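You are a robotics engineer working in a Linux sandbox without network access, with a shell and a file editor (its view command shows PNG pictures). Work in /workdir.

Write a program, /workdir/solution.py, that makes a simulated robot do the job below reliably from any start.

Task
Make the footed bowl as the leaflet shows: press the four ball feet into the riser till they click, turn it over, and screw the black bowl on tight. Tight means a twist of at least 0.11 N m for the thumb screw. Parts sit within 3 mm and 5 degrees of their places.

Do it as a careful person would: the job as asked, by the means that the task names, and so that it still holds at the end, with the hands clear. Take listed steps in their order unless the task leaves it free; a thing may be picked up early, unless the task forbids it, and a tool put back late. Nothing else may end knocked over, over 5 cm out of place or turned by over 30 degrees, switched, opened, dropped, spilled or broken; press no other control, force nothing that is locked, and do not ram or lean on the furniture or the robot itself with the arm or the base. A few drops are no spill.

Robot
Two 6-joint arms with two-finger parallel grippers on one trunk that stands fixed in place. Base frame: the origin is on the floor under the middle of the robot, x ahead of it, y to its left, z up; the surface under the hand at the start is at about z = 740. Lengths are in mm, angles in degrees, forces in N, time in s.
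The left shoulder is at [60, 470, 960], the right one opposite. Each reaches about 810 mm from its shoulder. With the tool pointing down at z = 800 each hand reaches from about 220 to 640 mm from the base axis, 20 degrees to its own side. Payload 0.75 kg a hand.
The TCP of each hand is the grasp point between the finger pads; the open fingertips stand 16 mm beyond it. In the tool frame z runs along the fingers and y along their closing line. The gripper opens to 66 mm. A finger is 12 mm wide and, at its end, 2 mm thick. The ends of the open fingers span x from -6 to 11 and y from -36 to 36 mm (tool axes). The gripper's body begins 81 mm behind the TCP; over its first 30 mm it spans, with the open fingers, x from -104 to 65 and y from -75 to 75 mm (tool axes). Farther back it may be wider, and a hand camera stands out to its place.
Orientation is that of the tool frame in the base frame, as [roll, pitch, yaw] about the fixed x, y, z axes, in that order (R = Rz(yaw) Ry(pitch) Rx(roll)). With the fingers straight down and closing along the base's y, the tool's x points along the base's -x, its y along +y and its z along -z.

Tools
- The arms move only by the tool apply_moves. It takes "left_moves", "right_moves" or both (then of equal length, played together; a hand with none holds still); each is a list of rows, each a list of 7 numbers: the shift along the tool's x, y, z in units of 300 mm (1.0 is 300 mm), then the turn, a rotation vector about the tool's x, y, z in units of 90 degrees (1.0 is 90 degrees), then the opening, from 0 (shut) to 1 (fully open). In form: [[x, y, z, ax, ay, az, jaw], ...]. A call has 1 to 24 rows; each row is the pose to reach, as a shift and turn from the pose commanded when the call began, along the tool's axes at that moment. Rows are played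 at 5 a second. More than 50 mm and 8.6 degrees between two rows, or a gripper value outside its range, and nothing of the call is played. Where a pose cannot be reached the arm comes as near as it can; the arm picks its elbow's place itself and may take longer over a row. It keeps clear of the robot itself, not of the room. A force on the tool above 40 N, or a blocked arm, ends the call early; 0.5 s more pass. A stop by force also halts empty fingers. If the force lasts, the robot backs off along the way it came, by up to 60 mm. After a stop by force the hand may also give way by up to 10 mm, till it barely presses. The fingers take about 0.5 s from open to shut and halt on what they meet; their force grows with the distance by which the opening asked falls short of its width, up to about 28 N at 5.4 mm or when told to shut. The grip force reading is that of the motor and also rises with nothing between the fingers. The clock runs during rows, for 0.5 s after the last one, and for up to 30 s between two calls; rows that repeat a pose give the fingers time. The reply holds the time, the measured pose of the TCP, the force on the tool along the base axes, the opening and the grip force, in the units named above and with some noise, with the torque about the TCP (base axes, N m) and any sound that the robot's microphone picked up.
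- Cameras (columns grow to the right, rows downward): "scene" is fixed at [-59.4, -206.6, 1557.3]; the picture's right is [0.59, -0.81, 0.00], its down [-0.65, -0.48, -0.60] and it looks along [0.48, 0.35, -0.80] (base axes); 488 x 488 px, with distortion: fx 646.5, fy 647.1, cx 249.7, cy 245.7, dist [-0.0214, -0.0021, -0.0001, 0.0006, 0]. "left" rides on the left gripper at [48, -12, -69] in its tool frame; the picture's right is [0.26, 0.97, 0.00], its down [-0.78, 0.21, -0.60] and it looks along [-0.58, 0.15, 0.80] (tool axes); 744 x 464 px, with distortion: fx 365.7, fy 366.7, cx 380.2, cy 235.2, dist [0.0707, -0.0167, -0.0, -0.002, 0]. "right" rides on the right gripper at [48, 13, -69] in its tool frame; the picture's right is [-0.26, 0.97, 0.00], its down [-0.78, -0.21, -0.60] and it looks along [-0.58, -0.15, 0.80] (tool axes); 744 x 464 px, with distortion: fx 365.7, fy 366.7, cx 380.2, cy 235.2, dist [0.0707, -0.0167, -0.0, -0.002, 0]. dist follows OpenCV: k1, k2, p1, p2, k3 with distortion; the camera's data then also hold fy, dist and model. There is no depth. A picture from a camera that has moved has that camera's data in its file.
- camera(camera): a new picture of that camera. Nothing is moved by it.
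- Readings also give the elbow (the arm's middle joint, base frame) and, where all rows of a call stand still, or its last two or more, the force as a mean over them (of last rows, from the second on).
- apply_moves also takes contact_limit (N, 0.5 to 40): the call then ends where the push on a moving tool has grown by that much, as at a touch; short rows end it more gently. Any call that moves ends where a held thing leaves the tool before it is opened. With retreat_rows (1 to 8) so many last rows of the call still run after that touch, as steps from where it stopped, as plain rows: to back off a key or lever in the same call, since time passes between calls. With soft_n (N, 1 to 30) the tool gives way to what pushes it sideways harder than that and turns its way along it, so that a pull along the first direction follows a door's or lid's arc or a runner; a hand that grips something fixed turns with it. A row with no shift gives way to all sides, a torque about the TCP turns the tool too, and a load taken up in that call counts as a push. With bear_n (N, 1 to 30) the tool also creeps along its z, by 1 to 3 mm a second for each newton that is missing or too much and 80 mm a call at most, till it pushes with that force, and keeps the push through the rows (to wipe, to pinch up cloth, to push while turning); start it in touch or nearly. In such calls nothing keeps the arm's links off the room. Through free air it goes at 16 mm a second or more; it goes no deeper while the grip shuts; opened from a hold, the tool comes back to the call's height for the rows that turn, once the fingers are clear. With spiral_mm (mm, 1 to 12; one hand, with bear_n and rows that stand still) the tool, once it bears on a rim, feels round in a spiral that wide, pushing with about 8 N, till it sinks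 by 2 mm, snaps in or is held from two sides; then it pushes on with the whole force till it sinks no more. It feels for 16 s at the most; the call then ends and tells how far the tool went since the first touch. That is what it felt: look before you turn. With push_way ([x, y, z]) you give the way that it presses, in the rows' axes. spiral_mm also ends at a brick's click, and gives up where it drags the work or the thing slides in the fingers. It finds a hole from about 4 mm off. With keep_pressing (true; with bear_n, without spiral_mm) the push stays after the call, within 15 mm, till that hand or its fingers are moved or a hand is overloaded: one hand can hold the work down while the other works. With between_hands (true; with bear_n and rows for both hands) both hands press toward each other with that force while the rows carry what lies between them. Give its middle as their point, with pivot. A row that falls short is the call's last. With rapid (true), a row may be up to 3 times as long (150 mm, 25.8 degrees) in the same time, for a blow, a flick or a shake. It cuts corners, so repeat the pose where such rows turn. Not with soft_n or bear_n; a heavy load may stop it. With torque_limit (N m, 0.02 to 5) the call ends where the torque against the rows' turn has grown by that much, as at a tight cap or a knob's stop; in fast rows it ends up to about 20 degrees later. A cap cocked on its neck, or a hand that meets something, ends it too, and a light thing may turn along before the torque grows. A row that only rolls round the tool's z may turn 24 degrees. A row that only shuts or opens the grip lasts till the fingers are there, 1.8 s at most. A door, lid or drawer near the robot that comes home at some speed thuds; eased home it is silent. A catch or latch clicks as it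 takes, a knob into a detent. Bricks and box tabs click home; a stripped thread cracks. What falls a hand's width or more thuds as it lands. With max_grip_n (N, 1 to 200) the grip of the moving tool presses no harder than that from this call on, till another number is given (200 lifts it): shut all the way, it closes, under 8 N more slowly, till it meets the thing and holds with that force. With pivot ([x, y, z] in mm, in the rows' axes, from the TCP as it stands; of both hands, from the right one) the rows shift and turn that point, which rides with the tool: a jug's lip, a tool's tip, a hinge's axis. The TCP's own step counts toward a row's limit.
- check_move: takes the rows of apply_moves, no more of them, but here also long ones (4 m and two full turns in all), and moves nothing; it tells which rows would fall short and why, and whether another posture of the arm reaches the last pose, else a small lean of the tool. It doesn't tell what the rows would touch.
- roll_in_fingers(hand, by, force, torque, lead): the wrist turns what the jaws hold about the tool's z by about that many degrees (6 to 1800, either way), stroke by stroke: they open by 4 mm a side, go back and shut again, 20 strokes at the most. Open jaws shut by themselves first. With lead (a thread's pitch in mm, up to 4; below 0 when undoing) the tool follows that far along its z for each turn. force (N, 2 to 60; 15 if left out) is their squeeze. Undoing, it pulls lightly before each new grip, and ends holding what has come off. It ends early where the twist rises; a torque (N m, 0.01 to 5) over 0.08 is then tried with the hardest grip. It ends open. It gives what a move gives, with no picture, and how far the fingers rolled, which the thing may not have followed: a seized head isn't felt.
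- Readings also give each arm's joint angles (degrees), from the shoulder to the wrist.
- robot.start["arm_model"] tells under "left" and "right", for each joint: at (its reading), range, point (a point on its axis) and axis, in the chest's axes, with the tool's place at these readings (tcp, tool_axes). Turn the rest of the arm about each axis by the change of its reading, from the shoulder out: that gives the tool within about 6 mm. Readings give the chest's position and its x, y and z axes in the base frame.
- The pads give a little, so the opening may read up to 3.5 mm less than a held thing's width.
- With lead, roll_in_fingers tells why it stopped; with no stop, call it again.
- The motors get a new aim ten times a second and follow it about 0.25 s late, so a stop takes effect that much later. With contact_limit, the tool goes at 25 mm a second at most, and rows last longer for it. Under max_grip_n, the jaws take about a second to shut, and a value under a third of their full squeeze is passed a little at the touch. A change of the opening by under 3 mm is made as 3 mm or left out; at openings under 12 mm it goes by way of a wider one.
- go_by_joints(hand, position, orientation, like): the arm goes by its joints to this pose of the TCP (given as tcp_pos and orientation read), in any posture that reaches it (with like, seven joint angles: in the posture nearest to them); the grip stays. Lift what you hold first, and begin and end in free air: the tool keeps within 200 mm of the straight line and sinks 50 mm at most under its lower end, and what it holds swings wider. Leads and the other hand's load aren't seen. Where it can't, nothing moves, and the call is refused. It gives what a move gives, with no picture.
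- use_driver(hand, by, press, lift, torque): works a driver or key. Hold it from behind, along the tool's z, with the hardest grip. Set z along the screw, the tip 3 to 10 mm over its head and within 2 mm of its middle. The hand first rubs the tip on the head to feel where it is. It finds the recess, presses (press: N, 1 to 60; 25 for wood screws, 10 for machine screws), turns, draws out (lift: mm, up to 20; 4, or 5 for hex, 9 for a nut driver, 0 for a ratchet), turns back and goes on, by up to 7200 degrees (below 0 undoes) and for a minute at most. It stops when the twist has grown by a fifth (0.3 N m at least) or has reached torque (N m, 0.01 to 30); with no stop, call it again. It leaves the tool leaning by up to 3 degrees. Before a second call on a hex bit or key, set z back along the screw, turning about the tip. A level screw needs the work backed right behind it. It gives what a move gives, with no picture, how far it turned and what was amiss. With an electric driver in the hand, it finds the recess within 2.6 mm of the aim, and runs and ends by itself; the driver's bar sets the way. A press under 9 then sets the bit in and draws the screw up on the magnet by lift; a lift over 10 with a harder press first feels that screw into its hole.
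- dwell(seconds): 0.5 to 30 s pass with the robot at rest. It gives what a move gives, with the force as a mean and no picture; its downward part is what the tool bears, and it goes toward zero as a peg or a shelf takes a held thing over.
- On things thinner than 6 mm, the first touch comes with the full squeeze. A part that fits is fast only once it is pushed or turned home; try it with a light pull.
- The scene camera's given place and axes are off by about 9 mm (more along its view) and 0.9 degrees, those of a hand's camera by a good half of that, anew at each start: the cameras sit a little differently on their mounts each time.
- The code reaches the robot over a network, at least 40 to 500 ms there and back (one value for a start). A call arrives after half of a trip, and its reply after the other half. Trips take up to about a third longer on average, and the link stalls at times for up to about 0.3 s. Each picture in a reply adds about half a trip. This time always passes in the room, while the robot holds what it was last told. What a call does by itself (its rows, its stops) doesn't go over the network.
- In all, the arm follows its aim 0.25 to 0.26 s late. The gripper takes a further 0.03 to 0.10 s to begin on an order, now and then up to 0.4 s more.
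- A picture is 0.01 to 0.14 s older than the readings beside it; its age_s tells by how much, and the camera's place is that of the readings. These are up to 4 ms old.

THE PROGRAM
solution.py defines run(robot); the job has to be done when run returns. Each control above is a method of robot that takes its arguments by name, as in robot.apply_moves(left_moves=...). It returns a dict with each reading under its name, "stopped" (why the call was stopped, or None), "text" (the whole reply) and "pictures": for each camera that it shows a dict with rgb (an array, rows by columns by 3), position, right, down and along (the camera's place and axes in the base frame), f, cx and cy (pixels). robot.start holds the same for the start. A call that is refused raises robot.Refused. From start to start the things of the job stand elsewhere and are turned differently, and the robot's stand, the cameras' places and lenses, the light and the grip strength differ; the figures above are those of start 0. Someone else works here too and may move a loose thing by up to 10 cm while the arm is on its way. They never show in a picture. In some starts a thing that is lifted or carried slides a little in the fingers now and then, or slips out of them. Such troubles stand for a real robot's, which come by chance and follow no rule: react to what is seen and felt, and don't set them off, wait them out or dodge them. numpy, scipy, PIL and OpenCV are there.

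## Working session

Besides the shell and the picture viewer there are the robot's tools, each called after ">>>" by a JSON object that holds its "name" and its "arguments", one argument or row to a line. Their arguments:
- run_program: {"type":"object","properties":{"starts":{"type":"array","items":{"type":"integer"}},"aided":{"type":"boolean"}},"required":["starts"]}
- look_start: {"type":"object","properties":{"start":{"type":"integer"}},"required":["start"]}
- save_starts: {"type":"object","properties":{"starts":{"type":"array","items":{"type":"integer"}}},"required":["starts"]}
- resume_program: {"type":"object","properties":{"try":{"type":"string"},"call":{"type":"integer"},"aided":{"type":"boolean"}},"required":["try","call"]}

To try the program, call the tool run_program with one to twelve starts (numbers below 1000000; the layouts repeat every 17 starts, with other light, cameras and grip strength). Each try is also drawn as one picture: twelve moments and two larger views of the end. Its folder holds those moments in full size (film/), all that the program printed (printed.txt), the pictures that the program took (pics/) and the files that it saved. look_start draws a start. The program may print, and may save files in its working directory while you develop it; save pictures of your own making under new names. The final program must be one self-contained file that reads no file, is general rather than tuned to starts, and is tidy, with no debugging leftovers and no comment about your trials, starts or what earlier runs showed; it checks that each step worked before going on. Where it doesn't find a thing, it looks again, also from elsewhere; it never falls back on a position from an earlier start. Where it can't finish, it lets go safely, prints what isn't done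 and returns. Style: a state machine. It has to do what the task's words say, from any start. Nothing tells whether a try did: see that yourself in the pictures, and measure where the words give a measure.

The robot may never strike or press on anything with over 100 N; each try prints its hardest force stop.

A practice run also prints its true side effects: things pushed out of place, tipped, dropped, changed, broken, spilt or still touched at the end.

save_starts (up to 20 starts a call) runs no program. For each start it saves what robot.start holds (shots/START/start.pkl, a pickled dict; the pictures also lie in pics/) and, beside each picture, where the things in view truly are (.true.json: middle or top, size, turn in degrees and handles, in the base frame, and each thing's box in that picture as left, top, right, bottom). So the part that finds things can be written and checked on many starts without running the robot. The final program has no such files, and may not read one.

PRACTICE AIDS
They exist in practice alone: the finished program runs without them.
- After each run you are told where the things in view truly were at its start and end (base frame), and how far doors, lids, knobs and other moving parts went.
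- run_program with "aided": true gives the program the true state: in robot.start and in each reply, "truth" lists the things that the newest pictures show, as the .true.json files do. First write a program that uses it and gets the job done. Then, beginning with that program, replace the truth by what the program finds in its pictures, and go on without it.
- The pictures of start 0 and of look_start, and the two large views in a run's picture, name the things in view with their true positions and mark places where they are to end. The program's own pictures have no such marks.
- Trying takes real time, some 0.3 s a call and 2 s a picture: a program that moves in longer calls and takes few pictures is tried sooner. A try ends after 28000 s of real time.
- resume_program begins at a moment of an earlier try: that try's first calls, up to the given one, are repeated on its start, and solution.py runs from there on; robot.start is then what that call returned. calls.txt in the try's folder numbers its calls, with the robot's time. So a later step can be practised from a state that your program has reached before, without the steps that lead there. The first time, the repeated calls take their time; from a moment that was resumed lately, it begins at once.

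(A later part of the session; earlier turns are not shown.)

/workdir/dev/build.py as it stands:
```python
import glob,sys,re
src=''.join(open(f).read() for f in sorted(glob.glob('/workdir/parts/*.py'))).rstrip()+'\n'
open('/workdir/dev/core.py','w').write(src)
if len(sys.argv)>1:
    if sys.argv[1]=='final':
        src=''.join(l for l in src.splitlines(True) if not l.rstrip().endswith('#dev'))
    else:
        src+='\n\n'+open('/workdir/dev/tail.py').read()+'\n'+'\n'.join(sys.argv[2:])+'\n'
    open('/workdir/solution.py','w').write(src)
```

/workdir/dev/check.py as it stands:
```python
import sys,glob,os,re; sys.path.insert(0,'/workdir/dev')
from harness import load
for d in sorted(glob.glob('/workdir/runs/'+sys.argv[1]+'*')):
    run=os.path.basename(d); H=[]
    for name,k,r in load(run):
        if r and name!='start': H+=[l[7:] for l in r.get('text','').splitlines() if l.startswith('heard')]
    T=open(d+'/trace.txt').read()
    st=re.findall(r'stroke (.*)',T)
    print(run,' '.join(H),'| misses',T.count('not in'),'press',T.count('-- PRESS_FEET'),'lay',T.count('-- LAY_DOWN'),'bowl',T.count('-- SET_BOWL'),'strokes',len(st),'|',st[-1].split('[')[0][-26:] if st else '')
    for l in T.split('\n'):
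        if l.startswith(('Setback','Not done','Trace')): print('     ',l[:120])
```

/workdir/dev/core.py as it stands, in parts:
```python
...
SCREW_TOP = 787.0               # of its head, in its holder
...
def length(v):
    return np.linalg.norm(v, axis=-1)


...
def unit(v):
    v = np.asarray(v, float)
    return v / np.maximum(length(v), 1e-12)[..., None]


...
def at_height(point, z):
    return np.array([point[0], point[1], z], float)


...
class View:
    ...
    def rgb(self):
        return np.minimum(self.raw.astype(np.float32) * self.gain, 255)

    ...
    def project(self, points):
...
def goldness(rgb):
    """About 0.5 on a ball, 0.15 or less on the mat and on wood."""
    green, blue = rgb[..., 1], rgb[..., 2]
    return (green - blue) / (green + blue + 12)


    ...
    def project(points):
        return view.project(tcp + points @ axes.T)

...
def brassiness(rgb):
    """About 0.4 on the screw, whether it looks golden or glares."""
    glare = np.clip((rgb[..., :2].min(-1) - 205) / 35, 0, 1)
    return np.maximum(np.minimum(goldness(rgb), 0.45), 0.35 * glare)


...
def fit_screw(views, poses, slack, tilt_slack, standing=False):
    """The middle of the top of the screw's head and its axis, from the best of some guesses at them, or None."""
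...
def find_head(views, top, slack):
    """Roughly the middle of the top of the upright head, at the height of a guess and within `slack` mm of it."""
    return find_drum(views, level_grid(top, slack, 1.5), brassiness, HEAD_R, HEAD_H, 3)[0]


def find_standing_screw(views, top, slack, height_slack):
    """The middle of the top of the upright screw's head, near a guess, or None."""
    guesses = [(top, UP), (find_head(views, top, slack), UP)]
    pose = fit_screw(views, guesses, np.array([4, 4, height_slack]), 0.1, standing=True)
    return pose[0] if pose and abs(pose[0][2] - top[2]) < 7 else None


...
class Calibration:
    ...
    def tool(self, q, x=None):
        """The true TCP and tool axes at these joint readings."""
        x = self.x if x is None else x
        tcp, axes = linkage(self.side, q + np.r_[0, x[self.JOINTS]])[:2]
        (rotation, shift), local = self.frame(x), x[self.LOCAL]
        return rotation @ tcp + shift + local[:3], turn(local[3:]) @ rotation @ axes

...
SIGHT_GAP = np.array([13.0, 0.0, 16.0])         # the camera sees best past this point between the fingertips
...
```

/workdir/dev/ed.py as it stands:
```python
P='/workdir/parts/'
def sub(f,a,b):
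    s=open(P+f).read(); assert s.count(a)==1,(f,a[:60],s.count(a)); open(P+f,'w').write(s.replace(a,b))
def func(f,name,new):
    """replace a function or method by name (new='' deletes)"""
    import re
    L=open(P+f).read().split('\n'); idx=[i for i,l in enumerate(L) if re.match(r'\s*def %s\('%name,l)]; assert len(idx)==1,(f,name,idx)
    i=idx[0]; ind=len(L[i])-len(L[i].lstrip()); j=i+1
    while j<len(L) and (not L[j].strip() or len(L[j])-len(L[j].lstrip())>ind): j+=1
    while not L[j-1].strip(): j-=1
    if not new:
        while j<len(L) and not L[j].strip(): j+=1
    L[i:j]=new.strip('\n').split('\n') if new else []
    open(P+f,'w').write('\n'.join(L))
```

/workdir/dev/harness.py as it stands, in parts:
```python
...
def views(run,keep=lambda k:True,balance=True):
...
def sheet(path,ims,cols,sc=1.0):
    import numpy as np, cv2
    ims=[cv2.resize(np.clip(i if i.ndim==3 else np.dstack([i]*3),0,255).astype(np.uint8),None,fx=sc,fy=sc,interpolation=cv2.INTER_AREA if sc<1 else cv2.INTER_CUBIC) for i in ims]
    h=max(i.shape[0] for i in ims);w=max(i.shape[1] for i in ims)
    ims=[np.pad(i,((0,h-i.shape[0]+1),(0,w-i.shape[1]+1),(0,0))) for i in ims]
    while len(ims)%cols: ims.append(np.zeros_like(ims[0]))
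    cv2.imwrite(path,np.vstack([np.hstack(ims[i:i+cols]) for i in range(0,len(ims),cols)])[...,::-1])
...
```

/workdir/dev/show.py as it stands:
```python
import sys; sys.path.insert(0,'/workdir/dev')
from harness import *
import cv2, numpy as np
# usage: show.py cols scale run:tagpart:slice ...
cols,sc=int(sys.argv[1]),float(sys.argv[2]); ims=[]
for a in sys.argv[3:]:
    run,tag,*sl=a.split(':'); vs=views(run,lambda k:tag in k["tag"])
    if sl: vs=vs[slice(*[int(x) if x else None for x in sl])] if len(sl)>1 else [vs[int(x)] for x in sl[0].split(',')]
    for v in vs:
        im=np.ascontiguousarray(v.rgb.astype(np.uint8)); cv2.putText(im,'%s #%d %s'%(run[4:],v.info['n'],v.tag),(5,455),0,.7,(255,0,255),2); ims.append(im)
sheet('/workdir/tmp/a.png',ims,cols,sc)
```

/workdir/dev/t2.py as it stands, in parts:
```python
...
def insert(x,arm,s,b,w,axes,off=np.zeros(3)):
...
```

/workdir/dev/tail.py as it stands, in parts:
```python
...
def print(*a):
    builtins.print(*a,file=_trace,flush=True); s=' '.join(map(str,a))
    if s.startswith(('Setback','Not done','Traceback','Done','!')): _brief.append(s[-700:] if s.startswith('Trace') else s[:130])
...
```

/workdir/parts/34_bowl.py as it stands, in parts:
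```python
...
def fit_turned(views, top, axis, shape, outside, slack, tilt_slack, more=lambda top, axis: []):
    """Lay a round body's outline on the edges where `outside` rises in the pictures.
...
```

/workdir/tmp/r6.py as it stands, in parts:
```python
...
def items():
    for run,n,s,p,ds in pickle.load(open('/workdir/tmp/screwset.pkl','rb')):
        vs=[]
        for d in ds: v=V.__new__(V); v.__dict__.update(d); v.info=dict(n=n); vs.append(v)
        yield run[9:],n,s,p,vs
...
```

>>> {"name": "resume_program", "arguments": {
  "try": "050_start82",
  "call": 324
}}

```text
start 82: the program ran to its end; ended at 671 s after 42 calls; force stops 0; side effects: none; picture: runs/056_start82/film.png
truly, at the start (base frame, mm): round riser middle [413.0, 269.0, 758.0], turned -91.0 degrees; black bowl middle [431.0, 497.0, 774.0], turned 131.0 degrees; ball foot middle [298.0, 182.0, 760.0], turned -86.0 degrees; ball foot middle [518.0, -129.0, 750.0], turned 98.0 degrees; ball foot middle [535.0, 23.0, 760.0], turned 6.0 degrees; ball foot middle [424.0, 130.0, 760.0], turned -72.0 degrees; thumb screw middle [461.0, 78.0, 770.0], turned -91.0 degrees; beige diamond middle [360.0, -717.0, 748.0], turned -94.0 degrees; beige diamond middle [435.0, -717.0, 748.0], turned -68.0 degrees; black diamond middle [510.0, -717.0, 757.0], turned -106.0 degrees; bowl project board middle [503.0, 268.0, 752.0], turned -91.0 degrees; bowl leaflet middle [677.0, 266.0, 882.0], turned -91.0 degrees; teal t-shirt middle [478.0, -339.0, 772.0], its own corners (two of the hem, then the upper outer ends) [[453.0, -366.0, 741.0], [463.0, -307.0, 741.0], [448.0, -248.0, 741.0], [522.0, -383.0, 741.0]], the middle of its top edge [493.0, -315.0, 801.0], 19% lying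 open
truly, at the end (base frame, mm): round riser middle [416.0, 266.0, 758.0], turned -93.0 degrees; black bowl middle [431.0, 497.0, 774.0], turned 131.0 degrees; ball foot middle [444.0, 292.0, 773.0], turned 39.0 degrees; ball foot middle [518.0, -129.0, 750.0], turned 98.0 degrees; ball foot middle [535.0, 22.0, 760.0], turned 7.0 degrees; ball foot middle [441.0, 238.0, 773.0], turned -136.0 degrees; thumb screw middle [461.0, 78.0, 770.0], turned -91.0 degrees; bowl project board middle [503.0, 268.0, 752.0], turned -91.0 degrees; bowl leaflet middle [677.0, 266.0, 882.0], turned -91.0 degrees; teal t-shirt middle [478.0, -339.0, 772.0], its own corners (two of the hem, then the upper outer ends) [[453.0, -366.0, 741.0], [463.0, -307.0, 741.0], [448.0, -248.0, 741.0], [522.0, -383.0, 741.0]], the middle of its top edge [493.0, -315.0, 801.0], 19% lying open; beige diamond middle [360.0, -717.0, 748.0], turned -94.0 degrees; beige diamond middle [435.0, -717.0, 748.0], turned -68.0 degrees; black diamond middle [510.0, -717.0, 757.0], turned -106.0 degrees
```

```bash
cd /workdir && sed -n 1,20p runs/050_start86/trace.txt | cut -c1-170; grep -n "screw" runs/050_start86/trace.txt | head; cat parts/34_bowl.py | sed -n 85,179p; python3 dev/show.py 2 0.8 050_start86:look_at\<look_twice:0:6
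```

```text
-- SURVEY #0 t0
left 9 views 9 on grid 4 unseen 0 17
right 9 views 6 on grid 1 unseen 2 23
match [(-10953, 0, 0), (-1282, 0, -1), (-110, 0, 1)]
bowl [475. 495. 794.] 0.931488405637167
riser [450. 215. 767.] 0.9654275993601679
gold [430.9  64.9 761.1] [536.2 200.7 761.1] [495.7  24.5 780. ] [343.5 -24.8 761.1] [448.9 303.1 761.1]
   screw None (np.float64(0.4457831325301205), True)
   loose screw False (np.float64(0.4457831325301205), True)
   screw None (np.float64(0.26174496644295303), True)
   loose screw False (np.float64(0.26174496644295303), True)
   screw None (np.float64(0.25625), True)
   loose screw False (np.float64(0.25625), True)
   screw None (np.float64(0.22), True)
   loose screw False (np.float64(0.22), True)
   screw None (np.float64(0.275), True)
   loose screw False (np.float64(0.275), True)
-- CHECK_RISER #62 t146
riser [450.1 212.3 767. ] 45.0 [False False False False] True []
-- TAKE_FOOT #64 t148
8:   screw None (np.float64(0.4457831325301205), True)
9:   loose screw False (np.float64(0.4457831325301205), True)
10:   screw None (np.float64(0.26174496644295303), True)
11:   loose screw False (np.float64(0.26174496644295303), True)
12:   screw None (np.float64(0.25625), True)
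13:   loose screw False (np.float64(0.25625), True)
14:   screw None (np.float64(0.22), True)
15:   loose screw False (np.float64(0.22), True)
16:   screw None (np.float64(0.275), True)
17:   loose screw False (np.float64(0.275), True)
    """The place of the hole in the bowl's floor, in the plane through a guess, or None."""
    image = np.dstack([np.log(view.soft + 8), 4 * colourfulness(view.soft)])
    spokes = ring(axis, 16)
    for reach, step in ((slack, 0.7), (0.8, 0.2)):
        places = guess + level_grid(np.zeros(3), reach, step)[:, :2] @ np.array(across(axis))
        inner, outer, beyond = (sample(image, view.project(places[:, None] + (BOWL_HOLE_R + by) * spokes))
                                for by in (-0.9, 0.9, 2.7))
        scores = (np.sqrt(length(inner - outer)) - np.sqrt(length(outer - beyond))).mean(1)
        guess = places[scores.argmax()]
    return guess if scores.max() > 0.2 else None


def fit_bowl(views, rim, axis, slack, tilt_slack, **options):
    """The middle of the bowl's rim, its axis, and how well they fit."""
    return fit_turned(views, rim, axis, [[(BOWL_R, 0)]], off_bowl, slack, tilt_slack, **options)


def fit_held_bowl(view, rim, way):
    """The middle of a held bowl's rim and the way to its floor (tool axes), or None.

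    They are sought round their usual values: the bowl may have swung or slid between the pads,
    but hardly across them.  Its hole and both edges of its rim tell how far.
    """
    tcp, axes = view.tool

    def project(points):
        return view.project(tcp + points @ axes.T)

    hole = find_bowl_hole(view, tcp + axes @ (rim + BOWL_FLOOR * way), -axes @ way, 14.0)
    if hole is None:
        return None
    eye, ray = (view.pos - tcp) @ axes, unit(hole - view.pos) @ axes
    spokes = ring(way, 150)
    spokes = spokes[view.inside(project(rim + BOWL_R * spokes), -40) & ((spokes[:, 0] > -0.05) | (spokes[:, 1] > 0.6))]
    best = np.array([length(hole - view.pos) + 5, 0, 0])
    for blur, step, counts in ((2.0, 1.0, (13, 4, 10)), (1.0, 0.4, (4, 4, 4))):
        image = np.log(cv2.GaussianBlur(view.rgb, (0, 0), blur) + 10)
        tries = best + step * np.stack(np.meshgrid(*(np.arange(-n, n + 1) for n in counts)), -1).reshape(-1, 3)
        turns = Rotation.from_rotvec(np.c_[tries[:, 1:], np.zeros(len(tries))], degrees=True).as_matrix()
        ways, arms = turns @ way, np.einsum("nij,kj->nki", turns, spokes)
        rims = eye + tries[:, :1] * ray - BOWL_FLOOR * ways
        crosswise = (rims - rim + BOWL_H / 2 * (ways - way))[:, 1]
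        scores = -(crosswise / 1.5) ** 2 - (tries[:, 1] / 2) ** 2 - (tries[:, 2] / 5) ** 2
        for radius in (BOWL_R, BOWL_R - BOWL_WALL):
            points = rims[:, None] + radius * arms
            pixels = project(points)
            side = blur * unit(project(points + np.cross(ways[:, None], arms)) - pixels)[..., ::-1] * [1, -1]
            contrast, shown = length(sample(image, pixels + side) - sample(image, pixels - side)), view.inside(pixels)
            scores += 15 * np.sum(np.log1p(contrast / 0.05) * shown, 1) / shown.sum(1).clip(20)
        best = tries[scores.argmax()]
    return rims[scores.argmax()], ways[scores.argmax()]


# --------------------------------------------------------------------- screw

def brassiness(rgb):
    """About 0.4 on the screw, whether it looks golden or glares."""
    glare = np.clip((rgb[..., :2].min(-1) - 205) / 35, 0, 1)
    return np.maximum(np.minimum(goldness(rgb), 0.45), 0.35 * glare)


def has_head(views, middle):
    """Whether the pictures show something golden or bright where the middle of the screw's head should be."""
    colours = np.array([sample(view.soft, view.project(middle + 7 * ring(middle - view.pos, 16))) for view in views])
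    return bool(np.median(colours[..., 0] / 255 + 2 * goldness(colours), 1).mean() > 0.7)


def fit_screw(views, poses, slack, tilt_slack, standing=False):
    """The middle of the top of the screw's head and its axis, from the best of some guesses at them, or None."""
    shape, least = (SCREW_SHAPE[:2], 0.5) if standing else (SCREW_SHAPE, 0.68)
    fits = [fit_turned(views, top, axis, shape, lambda view: -brassiness(view.soft), slack, tilt_slack)
            for top, axis in poses]
    top, axis, share = max(fits, key=lambda fit: fit[2])
    fit_screw.last = share, has_head(views, top - HEAD_H / 2 * axis)  #dev
    return (top, axis) if share > least and has_head(views, top - HEAD_H / 2 * axis) else None


def find_head(views, top, slack):
    """Roughly the middle of the top of the upright head, at the height of a guess and within `slack` mm of it."""
    return find_drum(views, level_grid(top, slack, 1.5), brassiness, HEAD_R, HEAD_H, 3)[0]


def find_standing_screw(views, top, slack, height_slack):
    """The middle of the top of the upright screw's head, near a guess, or None."""
    guesses = [(top, UP), (find_head(views, top, slack), UP)]
    pose = fit_screw(views, guesses, np.array([4, 4, height_slack]), 0.1, standing=True)
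    return pose[0] if pose and abs(pose[0][2] - top[2]) < 7 else None


def find_screw(views, top, floor, slack):
    """The screw's top and axis, or None; it stands with its top near the given one, or lies on the floor there."""
    middle = find_head(views, at_height(top, floor + HEAD_R + HEAD_H / 2), slack) - HEAD_H / 2 * UP
    lying = [(middle + HEAD_H / 2 * axis, axis) for axis in ring(UP, 12)]
    pose = fit_screw(views, [(find_head(views, top, slack), UP), *lying, (at_height(middle, floor), -UP)], 6.0, 10.0)
    return pose if pose and (pose[0] - HEAD_H / 2 * pose[1])[2] > floor - 5 else None
```

View /workdir/tmp/a.png

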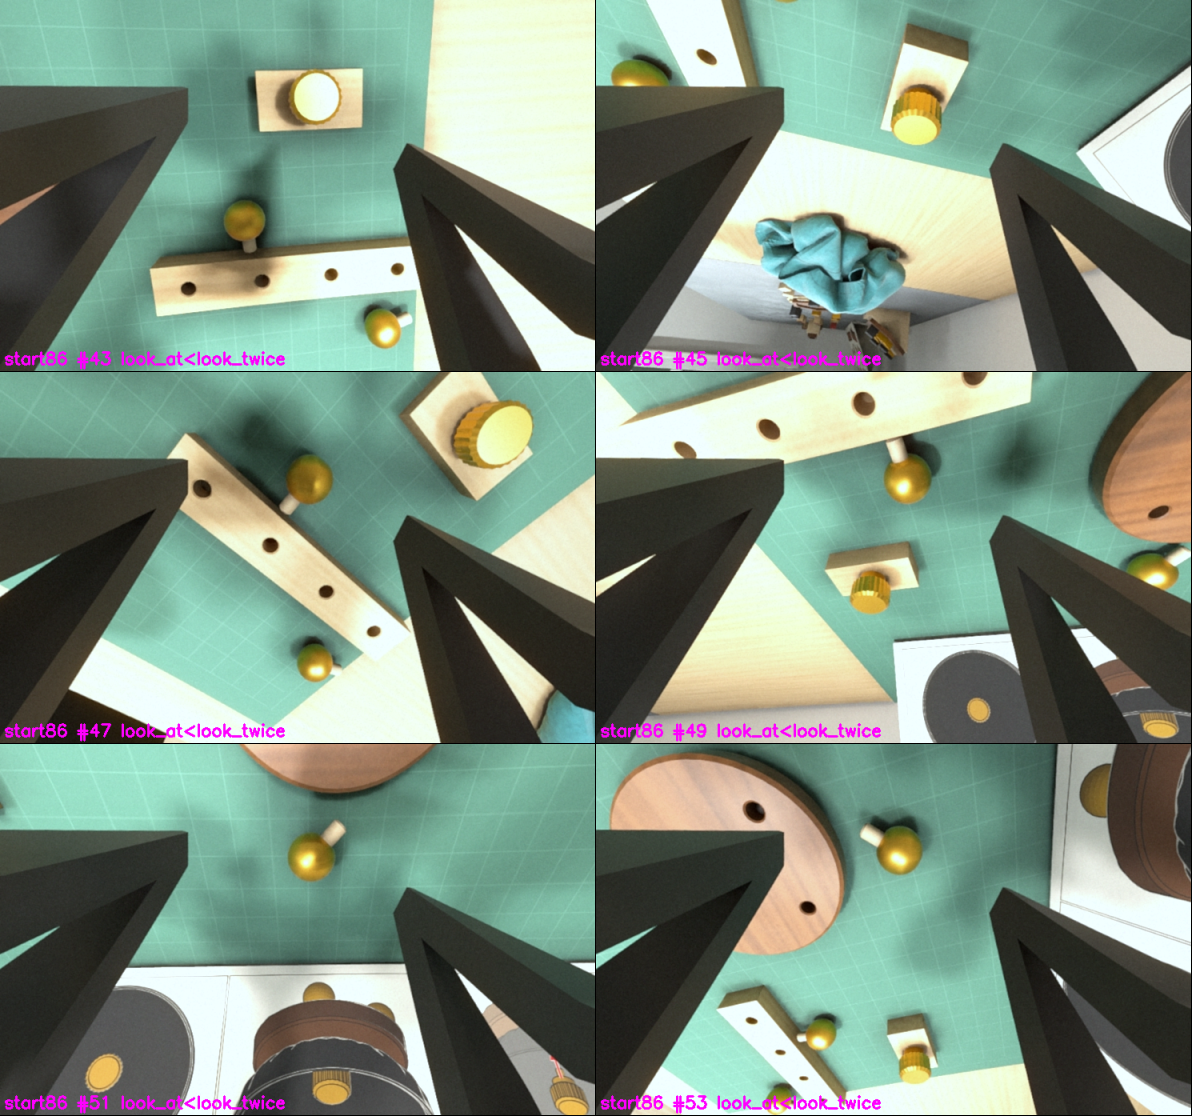

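```bash
cd /workdir && sed -n 1,84p parts/34_bowl.py; cat > tmp/s3.py <<'E'
import sys,glob; sys.path.insert(0,'/workdir/dev')
import numpy as np, cv2, core
from core import *
from harness import *
np.set_printoptions(precision=2,suppress=True,linewidth=200)
vs=views('050_start86',lambda k:k['n'] in(43,45))
p=np.array([495.7,24.5,SCREW_TOP])
ims=[]
for V in (vs,vs[:1],vs[1:]):
    print(find_head(V,p,20.),find_standing_screw(V,p,20.,6.),fit_screw.last)
for v in vs:
    c=v.project(p); x,y=int(c[0]),int(c[1]); im=np.clip(v.rgb,0,255).astype(np.uint8)
    g=np.dstack([np.clip(brassiness(v.soft)*500,0,255)]*3).astype(np.uint8)
    for i in (im,g): ims.append(cv2.resize(i[max(y-70,0):y+70,max(x-70,0):x+70],None,fx=2,fy=2,interpolation=cv2.INTER_CUBIC))
sheet('tmp/a.png',ims,4)
E
python3 tmp/s3.py; grep -h "^   screw \[\|^   screw None" runs/04[457]*/trace.txt runs/050*/trace.txt | sed 's/.*float64(\(....\).*/\1/' | sort | tr '\n' ' '
```

```text
# ---------------------------------------------------------------------- bowl

def colourfulness(rgb):
    top = rgb.max(-1)
    return (top - rgb.min(-1)) / (top + 30)


def blackness(rgb):
    return np.clip((0.18 - colourfulness(rgb)) / 0.08, 0, 1) * (rgb.max(-1) < 190)


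def find_bowl(views, places):
    """The middle of the bowl's rim and a score; the bowl stands level, or leans out over the mat's left edge."""
    upright = find_drum(views, places, blackness, BOWL_R, 0.0, 10)
    leaning = find_drum(views, places - 5 * UP, blackness, BOWL_R, 0.0, 10, rot_x(-18) @ UP)
    return leaning if leaning[1] > upright[1] + 0.12 else upright


def turned_points(top, axis, profile, count=96):
    """Points on a round body, given by (radius, depth under its top) pairs, with its axis pointing up."""
    radii, depths = np.array(profile, float).T[:, :, None, None]
    return (top + radii * ring(axis, count) - depths * axis).reshape(-1, 3)


def turned_outline(view, top, axis, shape):
    """Points on the outline of a round body of convex parts in a picture, and the outline's outward normals."""
    parts = []
    for profile in shape:
        points = turned_points(top, axis, profile)
        hull = cv2.convexHull(view.project(points).astype(np.float32), returnPoints=False).ravel()
        loop = points[np.r_[hull, hull[0]]]
        run = np.r_[0, np.cumsum(length(np.diff(view.project(loop), axis=0)))]
        parts.append(np.array([np.interp(np.linspace(0, run[-1], 80, endpoint=False), run, c) for c in loop.T]).T)
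    hulls = [view.project(part).astype(np.float32) for part in parts]
    points, normals = [], []
    for part, hull in zip(parts, hulls):
        normal = unit(np.roll(hull, 1, 0) - np.roll(hull, -1, 0))[:, ::-1] * [1, -1]
        normal *= np.sign(np.sum(normal * (hull - hull.mean(0)), 1))[:, None]
        free = [all(other is hull or cv2.pointPolygonTest(other, pixel.tolist(), True) < -2 for other in hulls)
                for pixel in hull]
        points.append(part[free])
        normals.append(normal[free])
    return np.vstack(points), np.vstack(normals)


def fit_turned(views, top, axis, shape, outside, slack, tilt_slack, more=lambda top, axis: []):
    """Lay a round body's outline on the edges where `outside` rises in the pictures.

    `more` gives further misses of a pose.  Returns the middle of its top, its axis,
    and the share of its visible outline that agrees.
    """
    images, first = [outside(view) for view in views], (top, axis)
    widest = np.max(slack)
    for reach in (widest, widest / 2, min(widest / 2, 2.0), 1.0):
        marks, visible = [], 0
        for view, image in zip(views, images):
            points, normals = turned_outline(view, top, axis, shape)
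            pixels = view.project(points)
            edges, size = seek_edges(image, pixels, normals, reach * view.pixels_per_mm(top) + 1)
            shown = view.shows(edges + 3 * normals) & view.shows(edges - 3 * normals)
            sound = shown & (size > 0.12 * np.percentile(size * shown, 85))
            marks.append((view, points[sound] - top, edges[sound], normals[sound]))
            visible += shown.sum()
        spokes = np.array(across(axis))

        def misses(x):
            rotation = turn(x[3:] @ spokes)
            return np.concatenate([np.sum((view.project(top + x[:3] + arms @ rotation.T) - edges) * normals, 1)
                                   for view, arms, edges, normals in marks]
                                  + [more(top + x[:3], rotation @ axis), (top + x[:3] - first[0]) / slack,
                                     np.degrees(rotation @ axis - first[1]) / tilt_slack])

        fit = least_squares(misses, np.zeros(5), loss="cauchy", f_scale=0.4 + reach / 4)
        top, axis = top + fit.x[:3], turn(fit.x[3:] @ spokes) @ axis
    return top, axis, np.sum(np.abs(fit.fun[:sum(len(mark[1]) for mark in marks)]) < 1.5) / max(visible, 15)


def off_bowl(view):
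    """A picture that rises from the bowl's dark grey to whatever is behind it."""
    return colourfulness(view.soft) + 0.1 * np.log(view.soft.max(2) + 10)


def find_bowl_hole(view, guess, axis, slack):
[499.7  24.  787. ] None (np.float64(0.4457831325301205), True)
[499.7  24.  787. ] None (np.float64(1.0), True)
[499.7  24.  787. ] [500.75  20.27 784.3 ] (np.float64(0.9767441860465116), True)
0.22 0.25 0.26 0.27 0.44 0.53 0.56 0.58 0.59 0.61 0.62 0.62 0.62 0.63 0.64 0.64 0.65 0.65 0.65 0.65 0.66 0.66 0.66 0.67 0.67 0.68 0.68 0.68 0.68 0.68 0.68 0.68 0.68 0.69 0.69 0.69 0.69 0.7) 0.7) 0.7) 0.7) 0.70 0.71 0.71 0.71 0.71 0.71 0.71 0.71 0.72 0.72 0.73 0.73 0.73 0.74 0.75 0.75 0.75 0.75 0.75 0.75 0.75 0.76 0.76 0.77 0.78 0.8) 0.8) 0.80 0.80 0.81 0.81 0.82 0.83 0.85 0.85 0.85 0.87 0.87 0.88 0.91 
```

View /workdir/tmp/a.png

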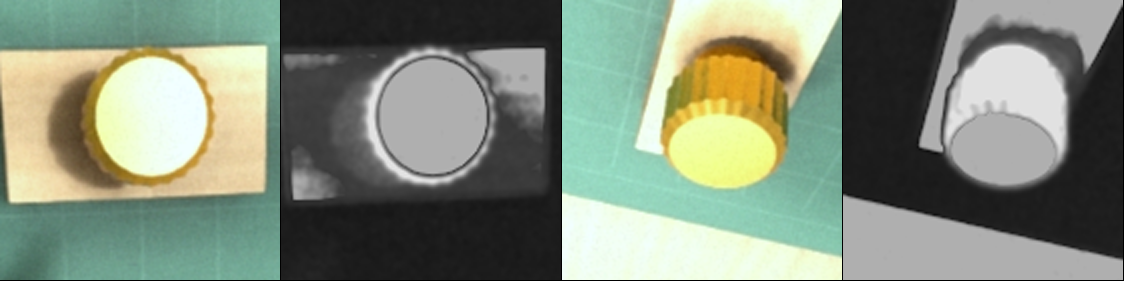

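```bash
cd /workdir && cat > tmp/s4.py <<'E'
import sys,glob; sys.path.insert(0,'/workdir/dev')
import numpy as np, cv2, core
from core import *
from harness import *
np.set_printoptions(precision=2,suppress=True,linewidth=200)
B0=core.brassiness
def B1(rgb):
    b=B0(rgb); return cv2.morphologyEx(b,cv2.MORPH_CLOSE,np.ones((3,3))) if b.ndim==2 and b.shape[0]>100 else b
def B2(rgb):
    glare = np.clip((rgb[..., :2].min(-1) - 205) / 35, 0, 1)
    return np.minimum(goldness(rgb)+0.35*glare, 0.45)
def B3(rgb):
    glare = np.clip((rgb[..., :2].min(-1) - 205) / 35, 0, 1)
    return np.maximum(np.minimum(goldness(rgb), 0.35), 0.35 * glare)
res={}
for d in sorted(glob.glob('runs/050_*')):
  vs=views(d[5:],lambda k:k['tag']=='look_at<look_twice')
  for a,b in zip(vs[::2],vs[1::2]):
    sight=unit(SIGHT_GAP-np.array([48,-12 if a.side=='left' else 13,-69.]))
    p=a.pos+165*a.tool[1]@sight; q=b.pos+165*b.tool[1]@sight
    if length(p-q)>12 or p[2]>795: continue
    kind='screw' if p[2]>770 else 'foot'; r=[]
    for B in (B0,B1,B2,B3):
        core.brassiness=B; t=find_standing_screw([a,b],at_height(p,SCREW_TOP),20.,6.); r.append(fit_screw.last[0]*(1 if t is not None or fit_screw.last[0]<=.5 else -1))
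    res.setdefault(kind,[]).append(r)
for k,v in res.items():
    print(k,len(v))
    for c in np.array(v).T: print(np.sort(c)[:12] if k=='screw' else np.sort(c)[-12:], 'mean %.2f'%np.abs(c).mean())
E
python3 tmp/s4.py
```

```text
screw 21
[0.25 0.27 0.29 0.29 0.3  0.45 0.65 0.68 0.68 0.7  0.7  0.71] mean 0.61
[0.24 0.27 0.29 0.29 0.29 0.66 0.66 0.68 0.69 0.7  0.74 0.74] mean 0.63
[0.25 0.27 0.28 0.29 0.3  0.48 0.48 0.56 0.66 0.66 0.69 0.7 ] mean 0.58
[0.26 0.27 0.29 0.3  0.32 0.49 0.63 0.7  0.72 0.72 0.73 0.74] mean 0.66
foot 67
[0.29 0.3  0.3  0.3  0.31 0.31 0.31 0.32 0.33 0.34 0.35 0.79] mean 0.27
[0.29 0.29 0.29 0.3  0.31 0.31 0.32 0.32 0.33 0.34 0.35 0.72] mean 0.27
[0.29 0.29 0.3  0.3  0.31 0.31 0.32 0.33 0.34 0.34 0.34 0.74] mean 0.27
[0.31 0.32 0.32 0.32 0.32 0.32 0.32 0.33 0.33 0.34 0.42 0.87] mean 0.29
```

```bash
cd /workdir && cat > tmp/e4.py <<'E'
import sys; sys.path.insert(0,'/workdir/dev')
from ed import *
F='34_bowl.py'
sub(F,'''def has_head(views, middle):''','''def off_screw(view):
    """A picture that rises from the screw to whatever is behind it; the seam round a glare is closed."""
    return -cv2.morphologyEx(brassiness(view.soft), cv2.MORPH_CLOSE, np.ones((3, 3)))


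def has_head(views, middle):''')
sub(F,'''    fits = [fit_turned(views, top, axis, shape, lambda view: -brassiness(view.soft), slack, tilt_slack)
            for top, axis in poses]
''','''    fits = [fit_turned(views, top, axis, shape, off_screw, slack, tilt_slack) for top, axis in poses]
''')
E
python3 tmp/e4.py && python3 dev/build.py dev && python3 dev/lint.py
```

```text
unused []
long []
2672 lines
```

>>> {"name": "run_program", "arguments": {
  "starts": [88,89,90,91,92,93,94,95,96,98]
}}

```text
start 88: the program ran to its end; ended at 877 s after 544 calls; force stops 0; side effects: none; picture: runs/057_start88/film.png
truly, at the start (base frame, mm): round riser middle [437.0, 235.0, 758.0], turned -93.0 degrees; black bowl middle [479.0, 452.0, 774.0], turned 148.0 degrees; ball foot middle [341.0, -59.0, 750.0], turned -17.0 degrees; ball foot middle [510.0, 94.0, 760.0], turned 174.0 degrees; ball foot middle [299.0, 165.0, 760.0], turned 149.0 degrees; ball foot middle [438.0, 54.0, 760.0], turned -3.0 degrees; thumb screw middle [476.0, 42.0, 770.0], turned -93.0 degrees; bowl project board middle [527.0, 229.0, 752.0], turned -93.0 degrees; teal t-shirt middle [478.0, -289.0, 772.0], its own corners (two of the hem, then the upper outer ends) [[453.0, -316.0, 741.0], [463.0, -257.0, 741.0], [448.0, -198.0, 741.0], [522.0, -333.0, 741.0]], the middle of its top edge [493.0, -265.0, 801.0], 19% lying open; bowl leaflet middle [701.0, 219.0, 882.0], turned -93.0 degrees
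truly, at the end (base frame, mm): round riser middle [406.0, 241.0, 781.0], turned -39.0 degrees; black bowl middle [405.0, 241.0, 812.0], turned 42.0 degrees; ball foot middle [368.0, 237.0, 766.0], turned -167.0 degrees; thumb screw middle [406.0, 241.0, 796.0], turned -150.0 degrees; teal t-shirt middle [478.0, -289.0, 772.0], its own corners (two of the hem, then the upper outer ends) [[453.0, -316.0, 741.0], [463.0, -257.0, 741.0], [448.0, -198.0, 741.0], [522.0, -333.0, 741.0]], the middle of its top edge [493.0, -265.0, 801.0], 19% lying open; beige diamond middle [360.0, -667.0, 748.0], turned -94.0 degrees; beige diamond middle [435.0, -667.0, 748.0], turned -68.0 degrees; black diamond middle [510.0, -667.0, 757.0], turned -106.0 degrees; bowl project board middle [527.0, 230.0, 752.0], turned -93.0 degrees
Done: the footed bowl is made.

start 89: the program ran to its end; ended at 1010 s after 562 calls; force stops 0; side effects: none; picture: runs/057_start89/film.png
truly, at the start (base frame, mm): round riser middle [472.0, 160.0, 758.0], turned -91.0 degrees; black bowl middle [494.0, 419.0, 774.0], turned -71.0 degrees; ball foot middle [486.0, -122.0, 750.0], turned -177.0 degrees; ball foot middle [560.0, -13.0, 759.0], turned -108.0 degrees; ball foot middle [560.0, 174.0, 760.0], turned 79.0 degrees; ball foot middle [555.0, 80.0, 760.0], turned -109.0 degrees; thumb screw middle [518.0, -31.0, 770.0], turned -91.0 degrees; bowl project board middle [562.0, 158.0, 752.0], turned -91.0 degrees; teal t-shirt middle [528.0, -288.0, 772.0], its own corners (two of the hem, then the upper outer ends) [[503.0, -316.0, 741.0], [513.0, -257.0, 741.0], [498.0, -198.0, 741.0], [573.0, -333.0, 741.0]], the middle of its top edge [543.0, -265.0, 801.0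], 19% lying open; bowl leaflet middle [736.0, 154.0, 882.0], turned -91.0 degrees
truly, at the end (base frame, mm): round riser middle [462.0, 151.0, 781.0], turned -91.0 degrees; black bowl middle [462.0, 151.0, 812.0], turned 173.0 degrees; ball foot middle [489.0, 177.0, 766.0], turned 2.0 degrees; ball foot middle [436.0, 178.0, 766.0], turned -13.0 degrees; thumb screw middle [462.0, 151.0, 796.0], turned -136.0 degrees; beige diamond middle [410.0, -667.0, 748.0], turned -94.0 degrees; teal t-shirt middle [528.0, -288.0, 772.0], its own corners (two of the hem, then the upper outer ends) [[503.0, -316.0, 741.0], [513.0, -257.0, 741.0], [498.0, -198.0, 741.0], [573.0, -333.0, 741.0]], the middle of its top edge [543.0, -265.0, 801.0], 19% lying open; beige diamond middle [485.0, -667.0, 748.0], turned -68.0 degrees; black diamond middle [560.0, -667.0, 757.0], turned -106.0 degrees
Done: the footed bowl is made.

start 90: the program ran to its end; ended at 1036 s after 576 calls; force stops 0; side effects: none; picture: runs/057_start90/film.png
truly, at the start (base frame, mm): round riser middle [382.0, 242.0, 758.0], turned -93.0 degrees; black bowl middle [424.0, 391.0, 774.0], turned 175.0 degrees; ball foot middle [399.0, -130.0, 751.0], turned -32.0 degrees; ball foot middle [322.0, 396.0, 760.0], turned -124.0 degrees; ball foot middle [359.0, 151.0, 760.0], turned 176.0 degrees; ball foot middle [289.0, -148.0, 750.0], turned 46.0 degrees; thumb screw middle [423.0, 50.0, 770.0], turned -93.0 degrees; bowl project board middle [472.0, 237.0, 752.0], turned -93.0 degrees; bowl leaflet middle [645.0, 229.0, 882.0], turned -93.0 degrees; teal t-shirt middle [428.0, -338.0, 772.0], its own corners (two of the hem, then the upper outer ends) [[403.0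, -366.0, 741.0], [414.0, -307.0, 741.0], [398.0, -248.0, 741.0], [473.0, -383.0, 741.0]], the middle of its top edge [443.0, -315.0, 801.0], 19% lying open
truly, at the end (base frame, mm): round riser middle [374.0, 223.0, 781.0], turned -56.0 degrees; black bowl middle [374.0, 224.0, 812.0], turned 69.0 degrees; ball foot middle [381.0, 260.0, 766.0], turned -74.0 degrees; ball foot middle [337.0, 230.0, 766.0], turned 26.0 degrees; thumb screw middle [374.0, 223.0, 796.0], turned -175.0 degrees; teal t-shirt middle [428.0, -338.0, 772.0], its own corners (two of the hem, then the upper outer ends) [[403.0, -366.0, 741.0], [414.0, -307.0, 741.0], [398.0, -248.0, 741.0], [473.0, -383.0, 741.0]], the middle of its top edge [443.0, -315.0, 801.0], 19% lying open; beige diamond middle [385.0, -717.0, 748.0], turned -68.0 degrees; black diamond middle [460.0, -717.0, 757.0], turned -106.0 degrees; beige diamond middle [310.0, -717.0, 748.0], turned -94.0 degrees; bowl project board middle [472.0, 238.0, 752.0], turned -93.0 degrees; bowl leaflet middle [645.0, 229.0, 882.0], turned -93.0 degrees
Done: the footed bowl is made.

start 91: the program ran to its end; ended at 977 s after 554 calls; force stops 0; side effects: none; picture: runs/057_start91/film.png
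truly, at the start (base frame, mm): round riser middle [391.0, 232.0, 758.0], turned -89.0 degrees; black bowl middle [429.0, 403.0, 774.0], turned 46.0 degrees; ball foot middle [326.0, -57.0, 750.0], turned -17.0 degrees; ball foot middle [407.0, -11.0, 760.0], turned -11.0 degrees; ball foot middle [511.0, 272.0, 760.0], turned 43.0 degrees; ball foot middle [530.0, 118.0, 760.0], turned -53.0 degrees; thumb screw middle [444.0, 43.0, 770.0], turned -89.0 degrees; bowl project board middle [481.0, 233.0, 752.0], turned -89.0 degrees; bowl leaflet middle [655.0, 236.0, 882.0], turned -89.0 degrees; teal t-shirt middle [428.0, -289.0, 772.0], its own corners (two of the hem, then the upper outer ends) [[403.0, -316.0, 741.0], [413.0, -257.0, 741.0], [398.0, -198.0, 741.0], [472.0, -333.0, 741.0]], the middle of its top edge [443.0, -265.0, 801.0], 19% lying open
truly, at the end (base frame, mm): round riser middle [363.0, 232.0, 781.0], turned -51.0 degrees; black bowl middle [364.0, 231.0, 812.0], turned -39.0 degrees; thumb screw middle [363.0, 232.0, 796.0], turned -169.0 degrees; teal t-shirt middle [428.0, -289.0, 772.0], its own corners (two of the hem, then the upper outer ends) [[403.0, -316.0, 741.0], [413.0, -257.0, 741.0], [398.0, -198.0, 741.0], [472.0, -333.0, 741.0]], the middle of its top edge [443.0, -265.0, 801.0], 19% lying open; beige diamond middle [385.0, -667.0, 748.0], turned -68.0 degrees; black diamond middle [460.0, -667.0, 757.0], turned -106.0 degrees; beige diamond middle [310.0, -667.0, 748.0], turned -94.0 degrees; bowl project board middle [481.0, 233.0, 752.0], turned -89.0 degrees; bowl leaflet middle [655.0, 236.0, 882.0], turned -89.0 degrees
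Done: the footed bowl is made.

start 92: the program ran to its end; ended at 1170 s after 566 calls; force stops 0; side effects: none; picture: runs/057_start92/film.png
truly, at the start (base frame, mm): round riser middle [380.0, 183.0, 758.0], turned -95.0 degrees; black bowl middle [410.0, 377.0, 774.0], turned 39.0 degrees; ball foot middle [237.0, -30.0, 760.0], turned 65.0 degrees; ball foot middle [392.0, -99.0, 757.0], turned 113.0 degrees; ball foot middle [476.0, 192.0, 760.0], turned -131.0 degrees; ball foot middle [297.0, 258.0, 760.0], turned 161.0 degrees; thumb screw middle [413.0, -11.0, 770.0], turned -95.0 degrees; bowl project board middle [470.0, 174.0, 752.0], turned -95.0 degrees; bowl leaflet middle [643.0, 159.0, 882.0], turned -95.0 degrees; teal t-shirt middle [428.0, -389.0, 772.0], its own corners (two of the hem, then the upper outer ends) [[403.0, -416.0, 741.0], [413.0, -357.0, 741.0], [398.0, -298.0, 741.0], [472.0, -433.0, 741.0]], the middle of its top edge [443.0, -365.0, 801.0], 19% lying open
truly, at the end (base frame, mm): round riser middle [394.0, 131.0, 781.0], turned -42.0 degrees; black bowl middle [394.0, 130.0, 812.0], turned -36.0 degrees; ball foot middle [356.0, 129.0, 766.0], turned -88.0 degrees; thumb screw middle [394.0, 131.0, 796.0], turned -128.0 degrees; teal t-shirt middle [428.0, -389.0, 772.0], its own corners (two of the hem, then the upper outer ends) [[403.0, -416.0, 741.0], [413.0, -357.0, 741.0], [398.0, -298.0, 741.0], [472.0, -433.0, 741.0]], the middle of its top edge [443.0, -365.0, 801.0], 19% lying open; beige diamond middle [385.0, -767.0, 748.0], turned -68.0 degrees; black diamond middle [460.0, -767.0, 757.0], turned -106.0 degrees; beige diamond middle [310.0, -767.0, 748.0], turned -94.0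 degrees; bowl project board middle [469.0, 175.0, 752.0], turned -95.0 degrees
Done: the footed bowl is made.

start 93: the program ran to its end; ended at 977 s after 538 calls; force stops 0; side effects: none; picture: runs/057_start93/film.png
truly, at the start (base frame, mm): round riser middle [423.0, 141.0, 758.0], turned -87.0 degrees; black bowl middle [363.0, 346.0, 774.0], turned 98.0 degrees; ball foot middle [334.0, 185.0, 760.0], turned 120.0 degrees; ball foot middle [553.0, 191.0, 760.0], turned 72.0 degrees; ball foot middle [569.0, -105.0, 760.0], turned -8.0 degrees; ball foot middle [438.0, -206.0, 757.0], turned 160.0 degrees; thumb screw middle [483.0, -46.0, 770.0], turned -87.0 degrees; bowl project board middle [513.0, 146.0, 752.0], turned -87.0 degrees; bowl leaflet middle [687.0, 154.0, 882.0], turned -87.0 degrees
truly, at the end (base frame, mm): round riser middle [308.0, 127.0, 781.0], turned -45.0 degrees; black bowl middle [308.0, 126.0, 812.0], turned -6.0 degrees; ball foot middle [308.0, 89.0, 766.0], turned 155.0 degrees; thumb screw middle [308.0, 127.0, 796.0], turned -143.0 degrees; teal t-shirt middle [478.0, -439.0, 772.0], its own corners (two of the hem, then the upper outer ends) [[453.0, -466.0, 741.0], [463.0, -407.0, 741.0], [448.0, -348.0, 741.0], [522.0, -483.0, 741.0]], the middle of its top edge [493.0, -415.0, 801.0], 19% lying open
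Done: the footed bowl is made.

start 94: the program ran to its end; ended at 1160 s after 587 calls; force stops 0; side effects: none; picture: runs/057_start94/film.png
truly, at the start (base frame, mm): round riser middle [380.0, 90.0, 758.0], turned -91.0 degrees; black bowl middle [444.0, 308.0, 774.0], turned 75.0 degrees; ball foot middle [285.0, 52.0, 760.0], turned -68.0 degrees; ball foot middle [503.0, -29.0, 759.0], turned 128.0 degrees; ball foot middle [474.0, -128.0, 760.0], turned -47.0 degrees; ball foot middle [295.0, -235.0, 751.0], turned -95.0 degrees; thumb screw middle [428.0, -100.0, 770.0], turned -91.0 degrees; bowl project board middle [470.0, 89.0, 752.0], turned -91.0 degrees; teal t-shirt middle [428.0, -489.0, 772.0], its own corners (two of the hem, then the upper outer ends) [[403.0, -516.0, 741.0], [413.0, -457.0, 741.0], [398.0, -398.0, 741.0], [472.0, -533.0, 741.0]], the middle of its top edge [443.0, -465.0, 801.0], 19% lying open; bowl leaflet middle [644.0, 87.0, 882.0], turned -91.0 degrees
truly, at the end (base frame, mm): round riser middle [265.0, 126.0, 781.0], turned -37.0 degrees; black bowl middle [265.0, 126.0, 812.0], turned 0.0 degrees; ball foot middle [270.0, 88.0, 766.0], turned -177.0 degrees; ball foot middle [228.0, 121.0, 766.0], turned 137.0 degrees; thumb screw middle [265.0, 126.0, 796.0], turned 140.0 degrees; teal t-shirt middle [428.0, -489.0, 772.0], its own corners (two of the hem, then the upper outer ends) [[403.0, -516.0, 741.0], [413.0, -457.0, 741.0], [398.0, -398.0, 741.0], [472.0, -533.0, 741.0]], the middle of its top edge [443.0, -465.0, 801.0], 19% lying open
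Done: the footed bowl is made.

start 95: the program ran to its end; ended at 1080 s after 607 calls; force stops 0; side effects: none; picture: runs/057_start95/film.png
truly, at the start (base frame, mm): round riser middle [389.0, 159.0, 758.0], turned -94.0 degrees; black bowl middle [452.0, 317.0, 774.0], turned -36.0 degrees; ball foot middle [267.0, 57.0, 760.0], turned 157.0 degrees; ball foot middle [417.0, 17.0, 760.0], turned -59.0 degrees; ball foot middle [353.0, -38.0, 760.0], turned 152.0 degrees; ball foot middle [334.0, -140.0, 756.0], turned -43.0 degrees; thumb screw middle [425.0, -34.0, 770.0], turned -94.0 degrees; bowl project board middle [479.0, 153.0, 752.0], turned -94.0 degrees; bowl leaflet middle [652.0, 140.0, 882.0], turned -94.0 degrees; teal t-shirt middle [428.0, -339.0, 772.0], its own corners (two of the hem, then the upper outer ends) [[403.0, -366.0, 741.0], [413.0, -307.0, 741.0], [398.0, -248.0, 741.0], [472.0, -383.0, 741.0]], the middle of its top edge [443.0, -315.0, 801.0], 19% lying open
truly, at the end (base frame, mm): round riser middle [280.0, 270.0, 781.0], turned 25.0 degrees; black bowl middle [279.0, 271.0, 812.0], turned -53.0 degrees; thumb screw middle [280.0, 270.0, 796.0], turned -177.0 degrees; teal t-shirt middle [428.0, -339.0, 772.0], its own corners (two of the hem, then the upper outer ends) [[403.0, -366.0, 741.0], [413.0, -307.0, 741.0], [398.0, -248.0, 741.0], [472.0, -383.0, 741.0]], the middle of its top edge [443.0, -315.0, 801.0], 19% lying open; beige diamond middle [385.0, -717.0, 748.0], turned -68.0 degrees; black diamond middle [460.0, -717.0, 757.0], turned -106.0 degrees; beige diamond middle [310.0, -717.0, 748.0], turned -94.0 degrees; bowl project board middle [478.0, 153.0, 752.0], turned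 -94.0 degrees
Done: the footed bowl is made.

start 96: the program ran to its end; ended at 991 s after 580 calls; force stops 0; side effects: none; picture: runs/057_start96/film.png
truly, at the start (base frame, mm): round riser middle [430.0, 78.0, 758.0], turned -90.0 degrees; black bowl middle [447.0, 355.0, 772.0], turned 73.0 degrees; ball foot middle [314.0, -226.0, 751.0], turned -47.0 degrees; ball foot middle [324.0, -72.0, 760.0], turned -91.0 degrees; ball foot middle [553.0, -169.0, 760.0], turned -98.0 degrees; ball foot middle [486.0, -163.0, 760.0], turned -179.0 degrees; thumb screw middle [478.0, -112.0, 770.0], turned -90.0 degrees; teal t-shirt middle [478.0, -439.0, 772.0], its own corners (two of the hem, then the upper outer ends) [[453.0, -466.0, 741.0], [463.0, -407.0, 741.0], [448.0, -348.0, 741.0], [522.0, -483.0, 741.0]], the middle of its top edge [493.0, -415.0, 801.0], 19% lying open; bowl project board middle [520.0, 78.0, 752.0], turned -90.0 degrees
truly, at the end (base frame, mm): round riser middle [341.0, 106.0, 781.0], turned -49.0 degrees; black bowl middle [340.0, 107.0, 812.0], turned -69.0 degrees; thumb screw middle [341.0, 106.0, 796.0], turned -170.0 degrees; teal t-shirt middle [478.0, -439.0, 772.0], its own corners (two of the hem, then the upper outer ends) [[453.0, -466.0, 741.0], [463.0, -407.0, 741.0], [448.0, -348.0, 741.0], [522.0, -483.0, 741.0]], the middle of its top edge [493.0, -415.0, 801.0], 19% lying open
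Done: the footed bowl is made.

start 98: the program ran to its end; ended at 1122 s after 650 calls; force stops 0; side effects: none; picture: runs/057_start98/film.png
truly, at the start (base frame, mm): round riser middle [436.0, 24.0, 758.0], turned -89.0 degrees; black bowl middle [372.0, 179.0, 774.0], turned -177.0 degrees; ball foot middle [472.0, -255.0, 752.0], turned -43.0 degrees; ball foot middle [314.0, -30.0, 760.0], turned -156.0 degrees; ball foot middle [561.0, -89.0, 760.0], turned -91.0 degrees; ball foot middle [528.0, 27.0, 760.0], turned 114.0 degrees; thumb screw middle [490.0, -165.0, 770.0], turned -89.0 degrees; teal t-shirt middle [478.0, -439.0, 772.0], its own corners (two of the hem, then the upper outer ends) [[453.0, -466.0, 741.0], [463.0, -407.0, 741.0], [448.0, -348.0, 741.0], [522.0, -483.0, 741.0]], the middle of its top edge [493.0, -415.0, 801.0], 19% lying open; bowl project board middle [526.0, 26.0, 752.0], turned -89.0 degrees; bowl leaflet middle [700.0, 30.0, 882.0], turned -89.0 degrees
truly, at the end (base frame, mm): round riser middle [423.0, 61.0, 781.0], turned -83.0 degrees; black bowl middle [424.0, 62.0, 812.0], turned 120.0 degrees; ball foot middle [400.0, 31.0, 766.0], turned 33.0 degrees; ball foot middle [453.0, 38.0, 766.0], turned 48.0 degrees; thumb screw middle [423.0, 61.0, 796.0], turned -48.0 degrees; teal t-shirt middle [478.0, -439.0, 772.0], its own corners (two of the hem, then the upper outer ends) [[453.0, -466.0, 741.0], [463.0, -407.0, 741.0], [448.0, -348.0, 741.0], [522.0, -483.0, 741.0]], the middle of its top edge [493.0, -415.0, 801.0], 19% lying open
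Setback in take_screw: the screw is not where it was
Done: the footed bowl is made.
```

```bash
cd /workdir && python3 dev/check.py 057; grep -B10 -A22 "Setback" runs/057_start98/trace.txt | cut -c1-170
```

```text
057_start88 snap snap snap snap | misses 1 press 0 lay 3 bowl 1 strokes 9 | 60.0 idle 0.041 0.33 0.32 
057_start89 snap snap snap snap | misses 0 press 0 lay 4 bowl 1 strokes 9 | idle 0.038 0.26 0.23 0.21 
057_start90 snap snap snap snap | misses 0 press 1 lay 3 bowl 1 strokes 9 | idle 0.051 0.15 0.14 0.23 
057_start91 snap snap snap snap | misses 0 press 0 lay 3 bowl 1 strokes 9 | idle 0.042 0.21 0.22 0.24 
057_start92 snap snap snap snap | misses 0 press 0 lay 3 bowl 1 strokes 9 | 60.0 idle 0.037 0.36 0.38 
057_start93 snap snap snap snap | misses 0 press 0 lay 2 bowl 1 strokes 9 | 60.0 idle 0.010 0.25 0.26 
057_start94 snap snap snap snap | misses 0 press 0 lay 4 bowl 1 strokes 9 | idle 0.048 0.22 0.26 0.24 
057_start95 snap snap snap snap | misses 1 press 0 lay 5 bowl 1 strokes 9 | 60.0 idle 0.025 0.26 0.27 
057_start96 snap snap snap snap | misses 0 press 0 lay 4 bowl 1 strokes 9 | 60.0 idle 0.053 0.23 0.31 
057_start98 snap snap snap snap | misses 0 press 0 lay 5 bowl 1 strokes 9 | 60.0 idle 0.035 0.25 0.33 
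      Setback in take_screw: the screw is not where it was
   in hand [ 0.4 62.8 19.8] [ 10.6 -17.1  53.7] foot [ 9.7 47.9 66.6] 2.0
   in hand [ 0.1 63.2 21. ] [ 10.6 -16.7  53.8] foot [ 9.4 48.7 67.9] 2.0
   in hand [-0.  63.4 21.3] [ 10.6 -16.7  53.8] foot [ 9.2 48.9 68.3] 2.0
-- CHECK_BOWL #392 t706
bowl [415.6  36.4 835.8] [-0.5 -0.2 57.3] 98.57142857142858
     [415.7  36.5 835.7] [-0.1  0.1 57.3] 2 False
-- TAKE_SCREW #397 t717
   screw [ 479.9 -177.4  785.4] (np.float64(0.7733333333333333), True)
screw right cost 3.0 [0.4 0.  0.9]
   head None (np.float64(0.4918032786885246), True)
Setback in take_screw: the screw is not where it was
-- RECOVER #404 t734
-- SURVEY #405 t736
left 6 views 6 on grid 4 unseen 0 19
right 5 views 5 on grid 4 unseen 0 7
bowl [420.   40.  837.1] 0.9708804822078458
gold [ 478.5 -174.2  780. ]
-- CHECK_BOWL #430 t789
bowl [415.7  36.3 835.8] [-0.3 -0.2 57.3] 98.61111111111111
     [416.1  36.2 835.7] [ 0.4 -0.2 57.3] 2 False
-- TAKE_SCREW #436 t811
   screw [ 480.1 -177.4  785.4] (np.float64(0.66875), True)
screw right cost 3.2 [0.4 0.  0.9]
   head [ 480.3 -178.3  785.4] (np.float64(0.7213114754098361), True)
   head [ 480.1 -177.5  786.9] (np.float64(0.9024390243902439), True)
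-- SET_SCREW #453 t846
   rim [415.9  36.5 836.6] 66.66666666666666
   in hand [-0.   0.2  9.2] [22.3  0.4 52.8] [10.5  0.4 34.1] (np.float64(0.9253731343283582), True)
   hole [415.9  36.8 791.1]
   in hand [-0.   0.1  8. ] [23.8  1.1 52.1] [11.2  0.6 32.5] (np.float64(0.971830985915493), True)
   in after 1 [ 2.  -0.5 -6.4]
       [ 2.4  0.4 -6.1]
       [ 1.8  1.8 -6. ]
```

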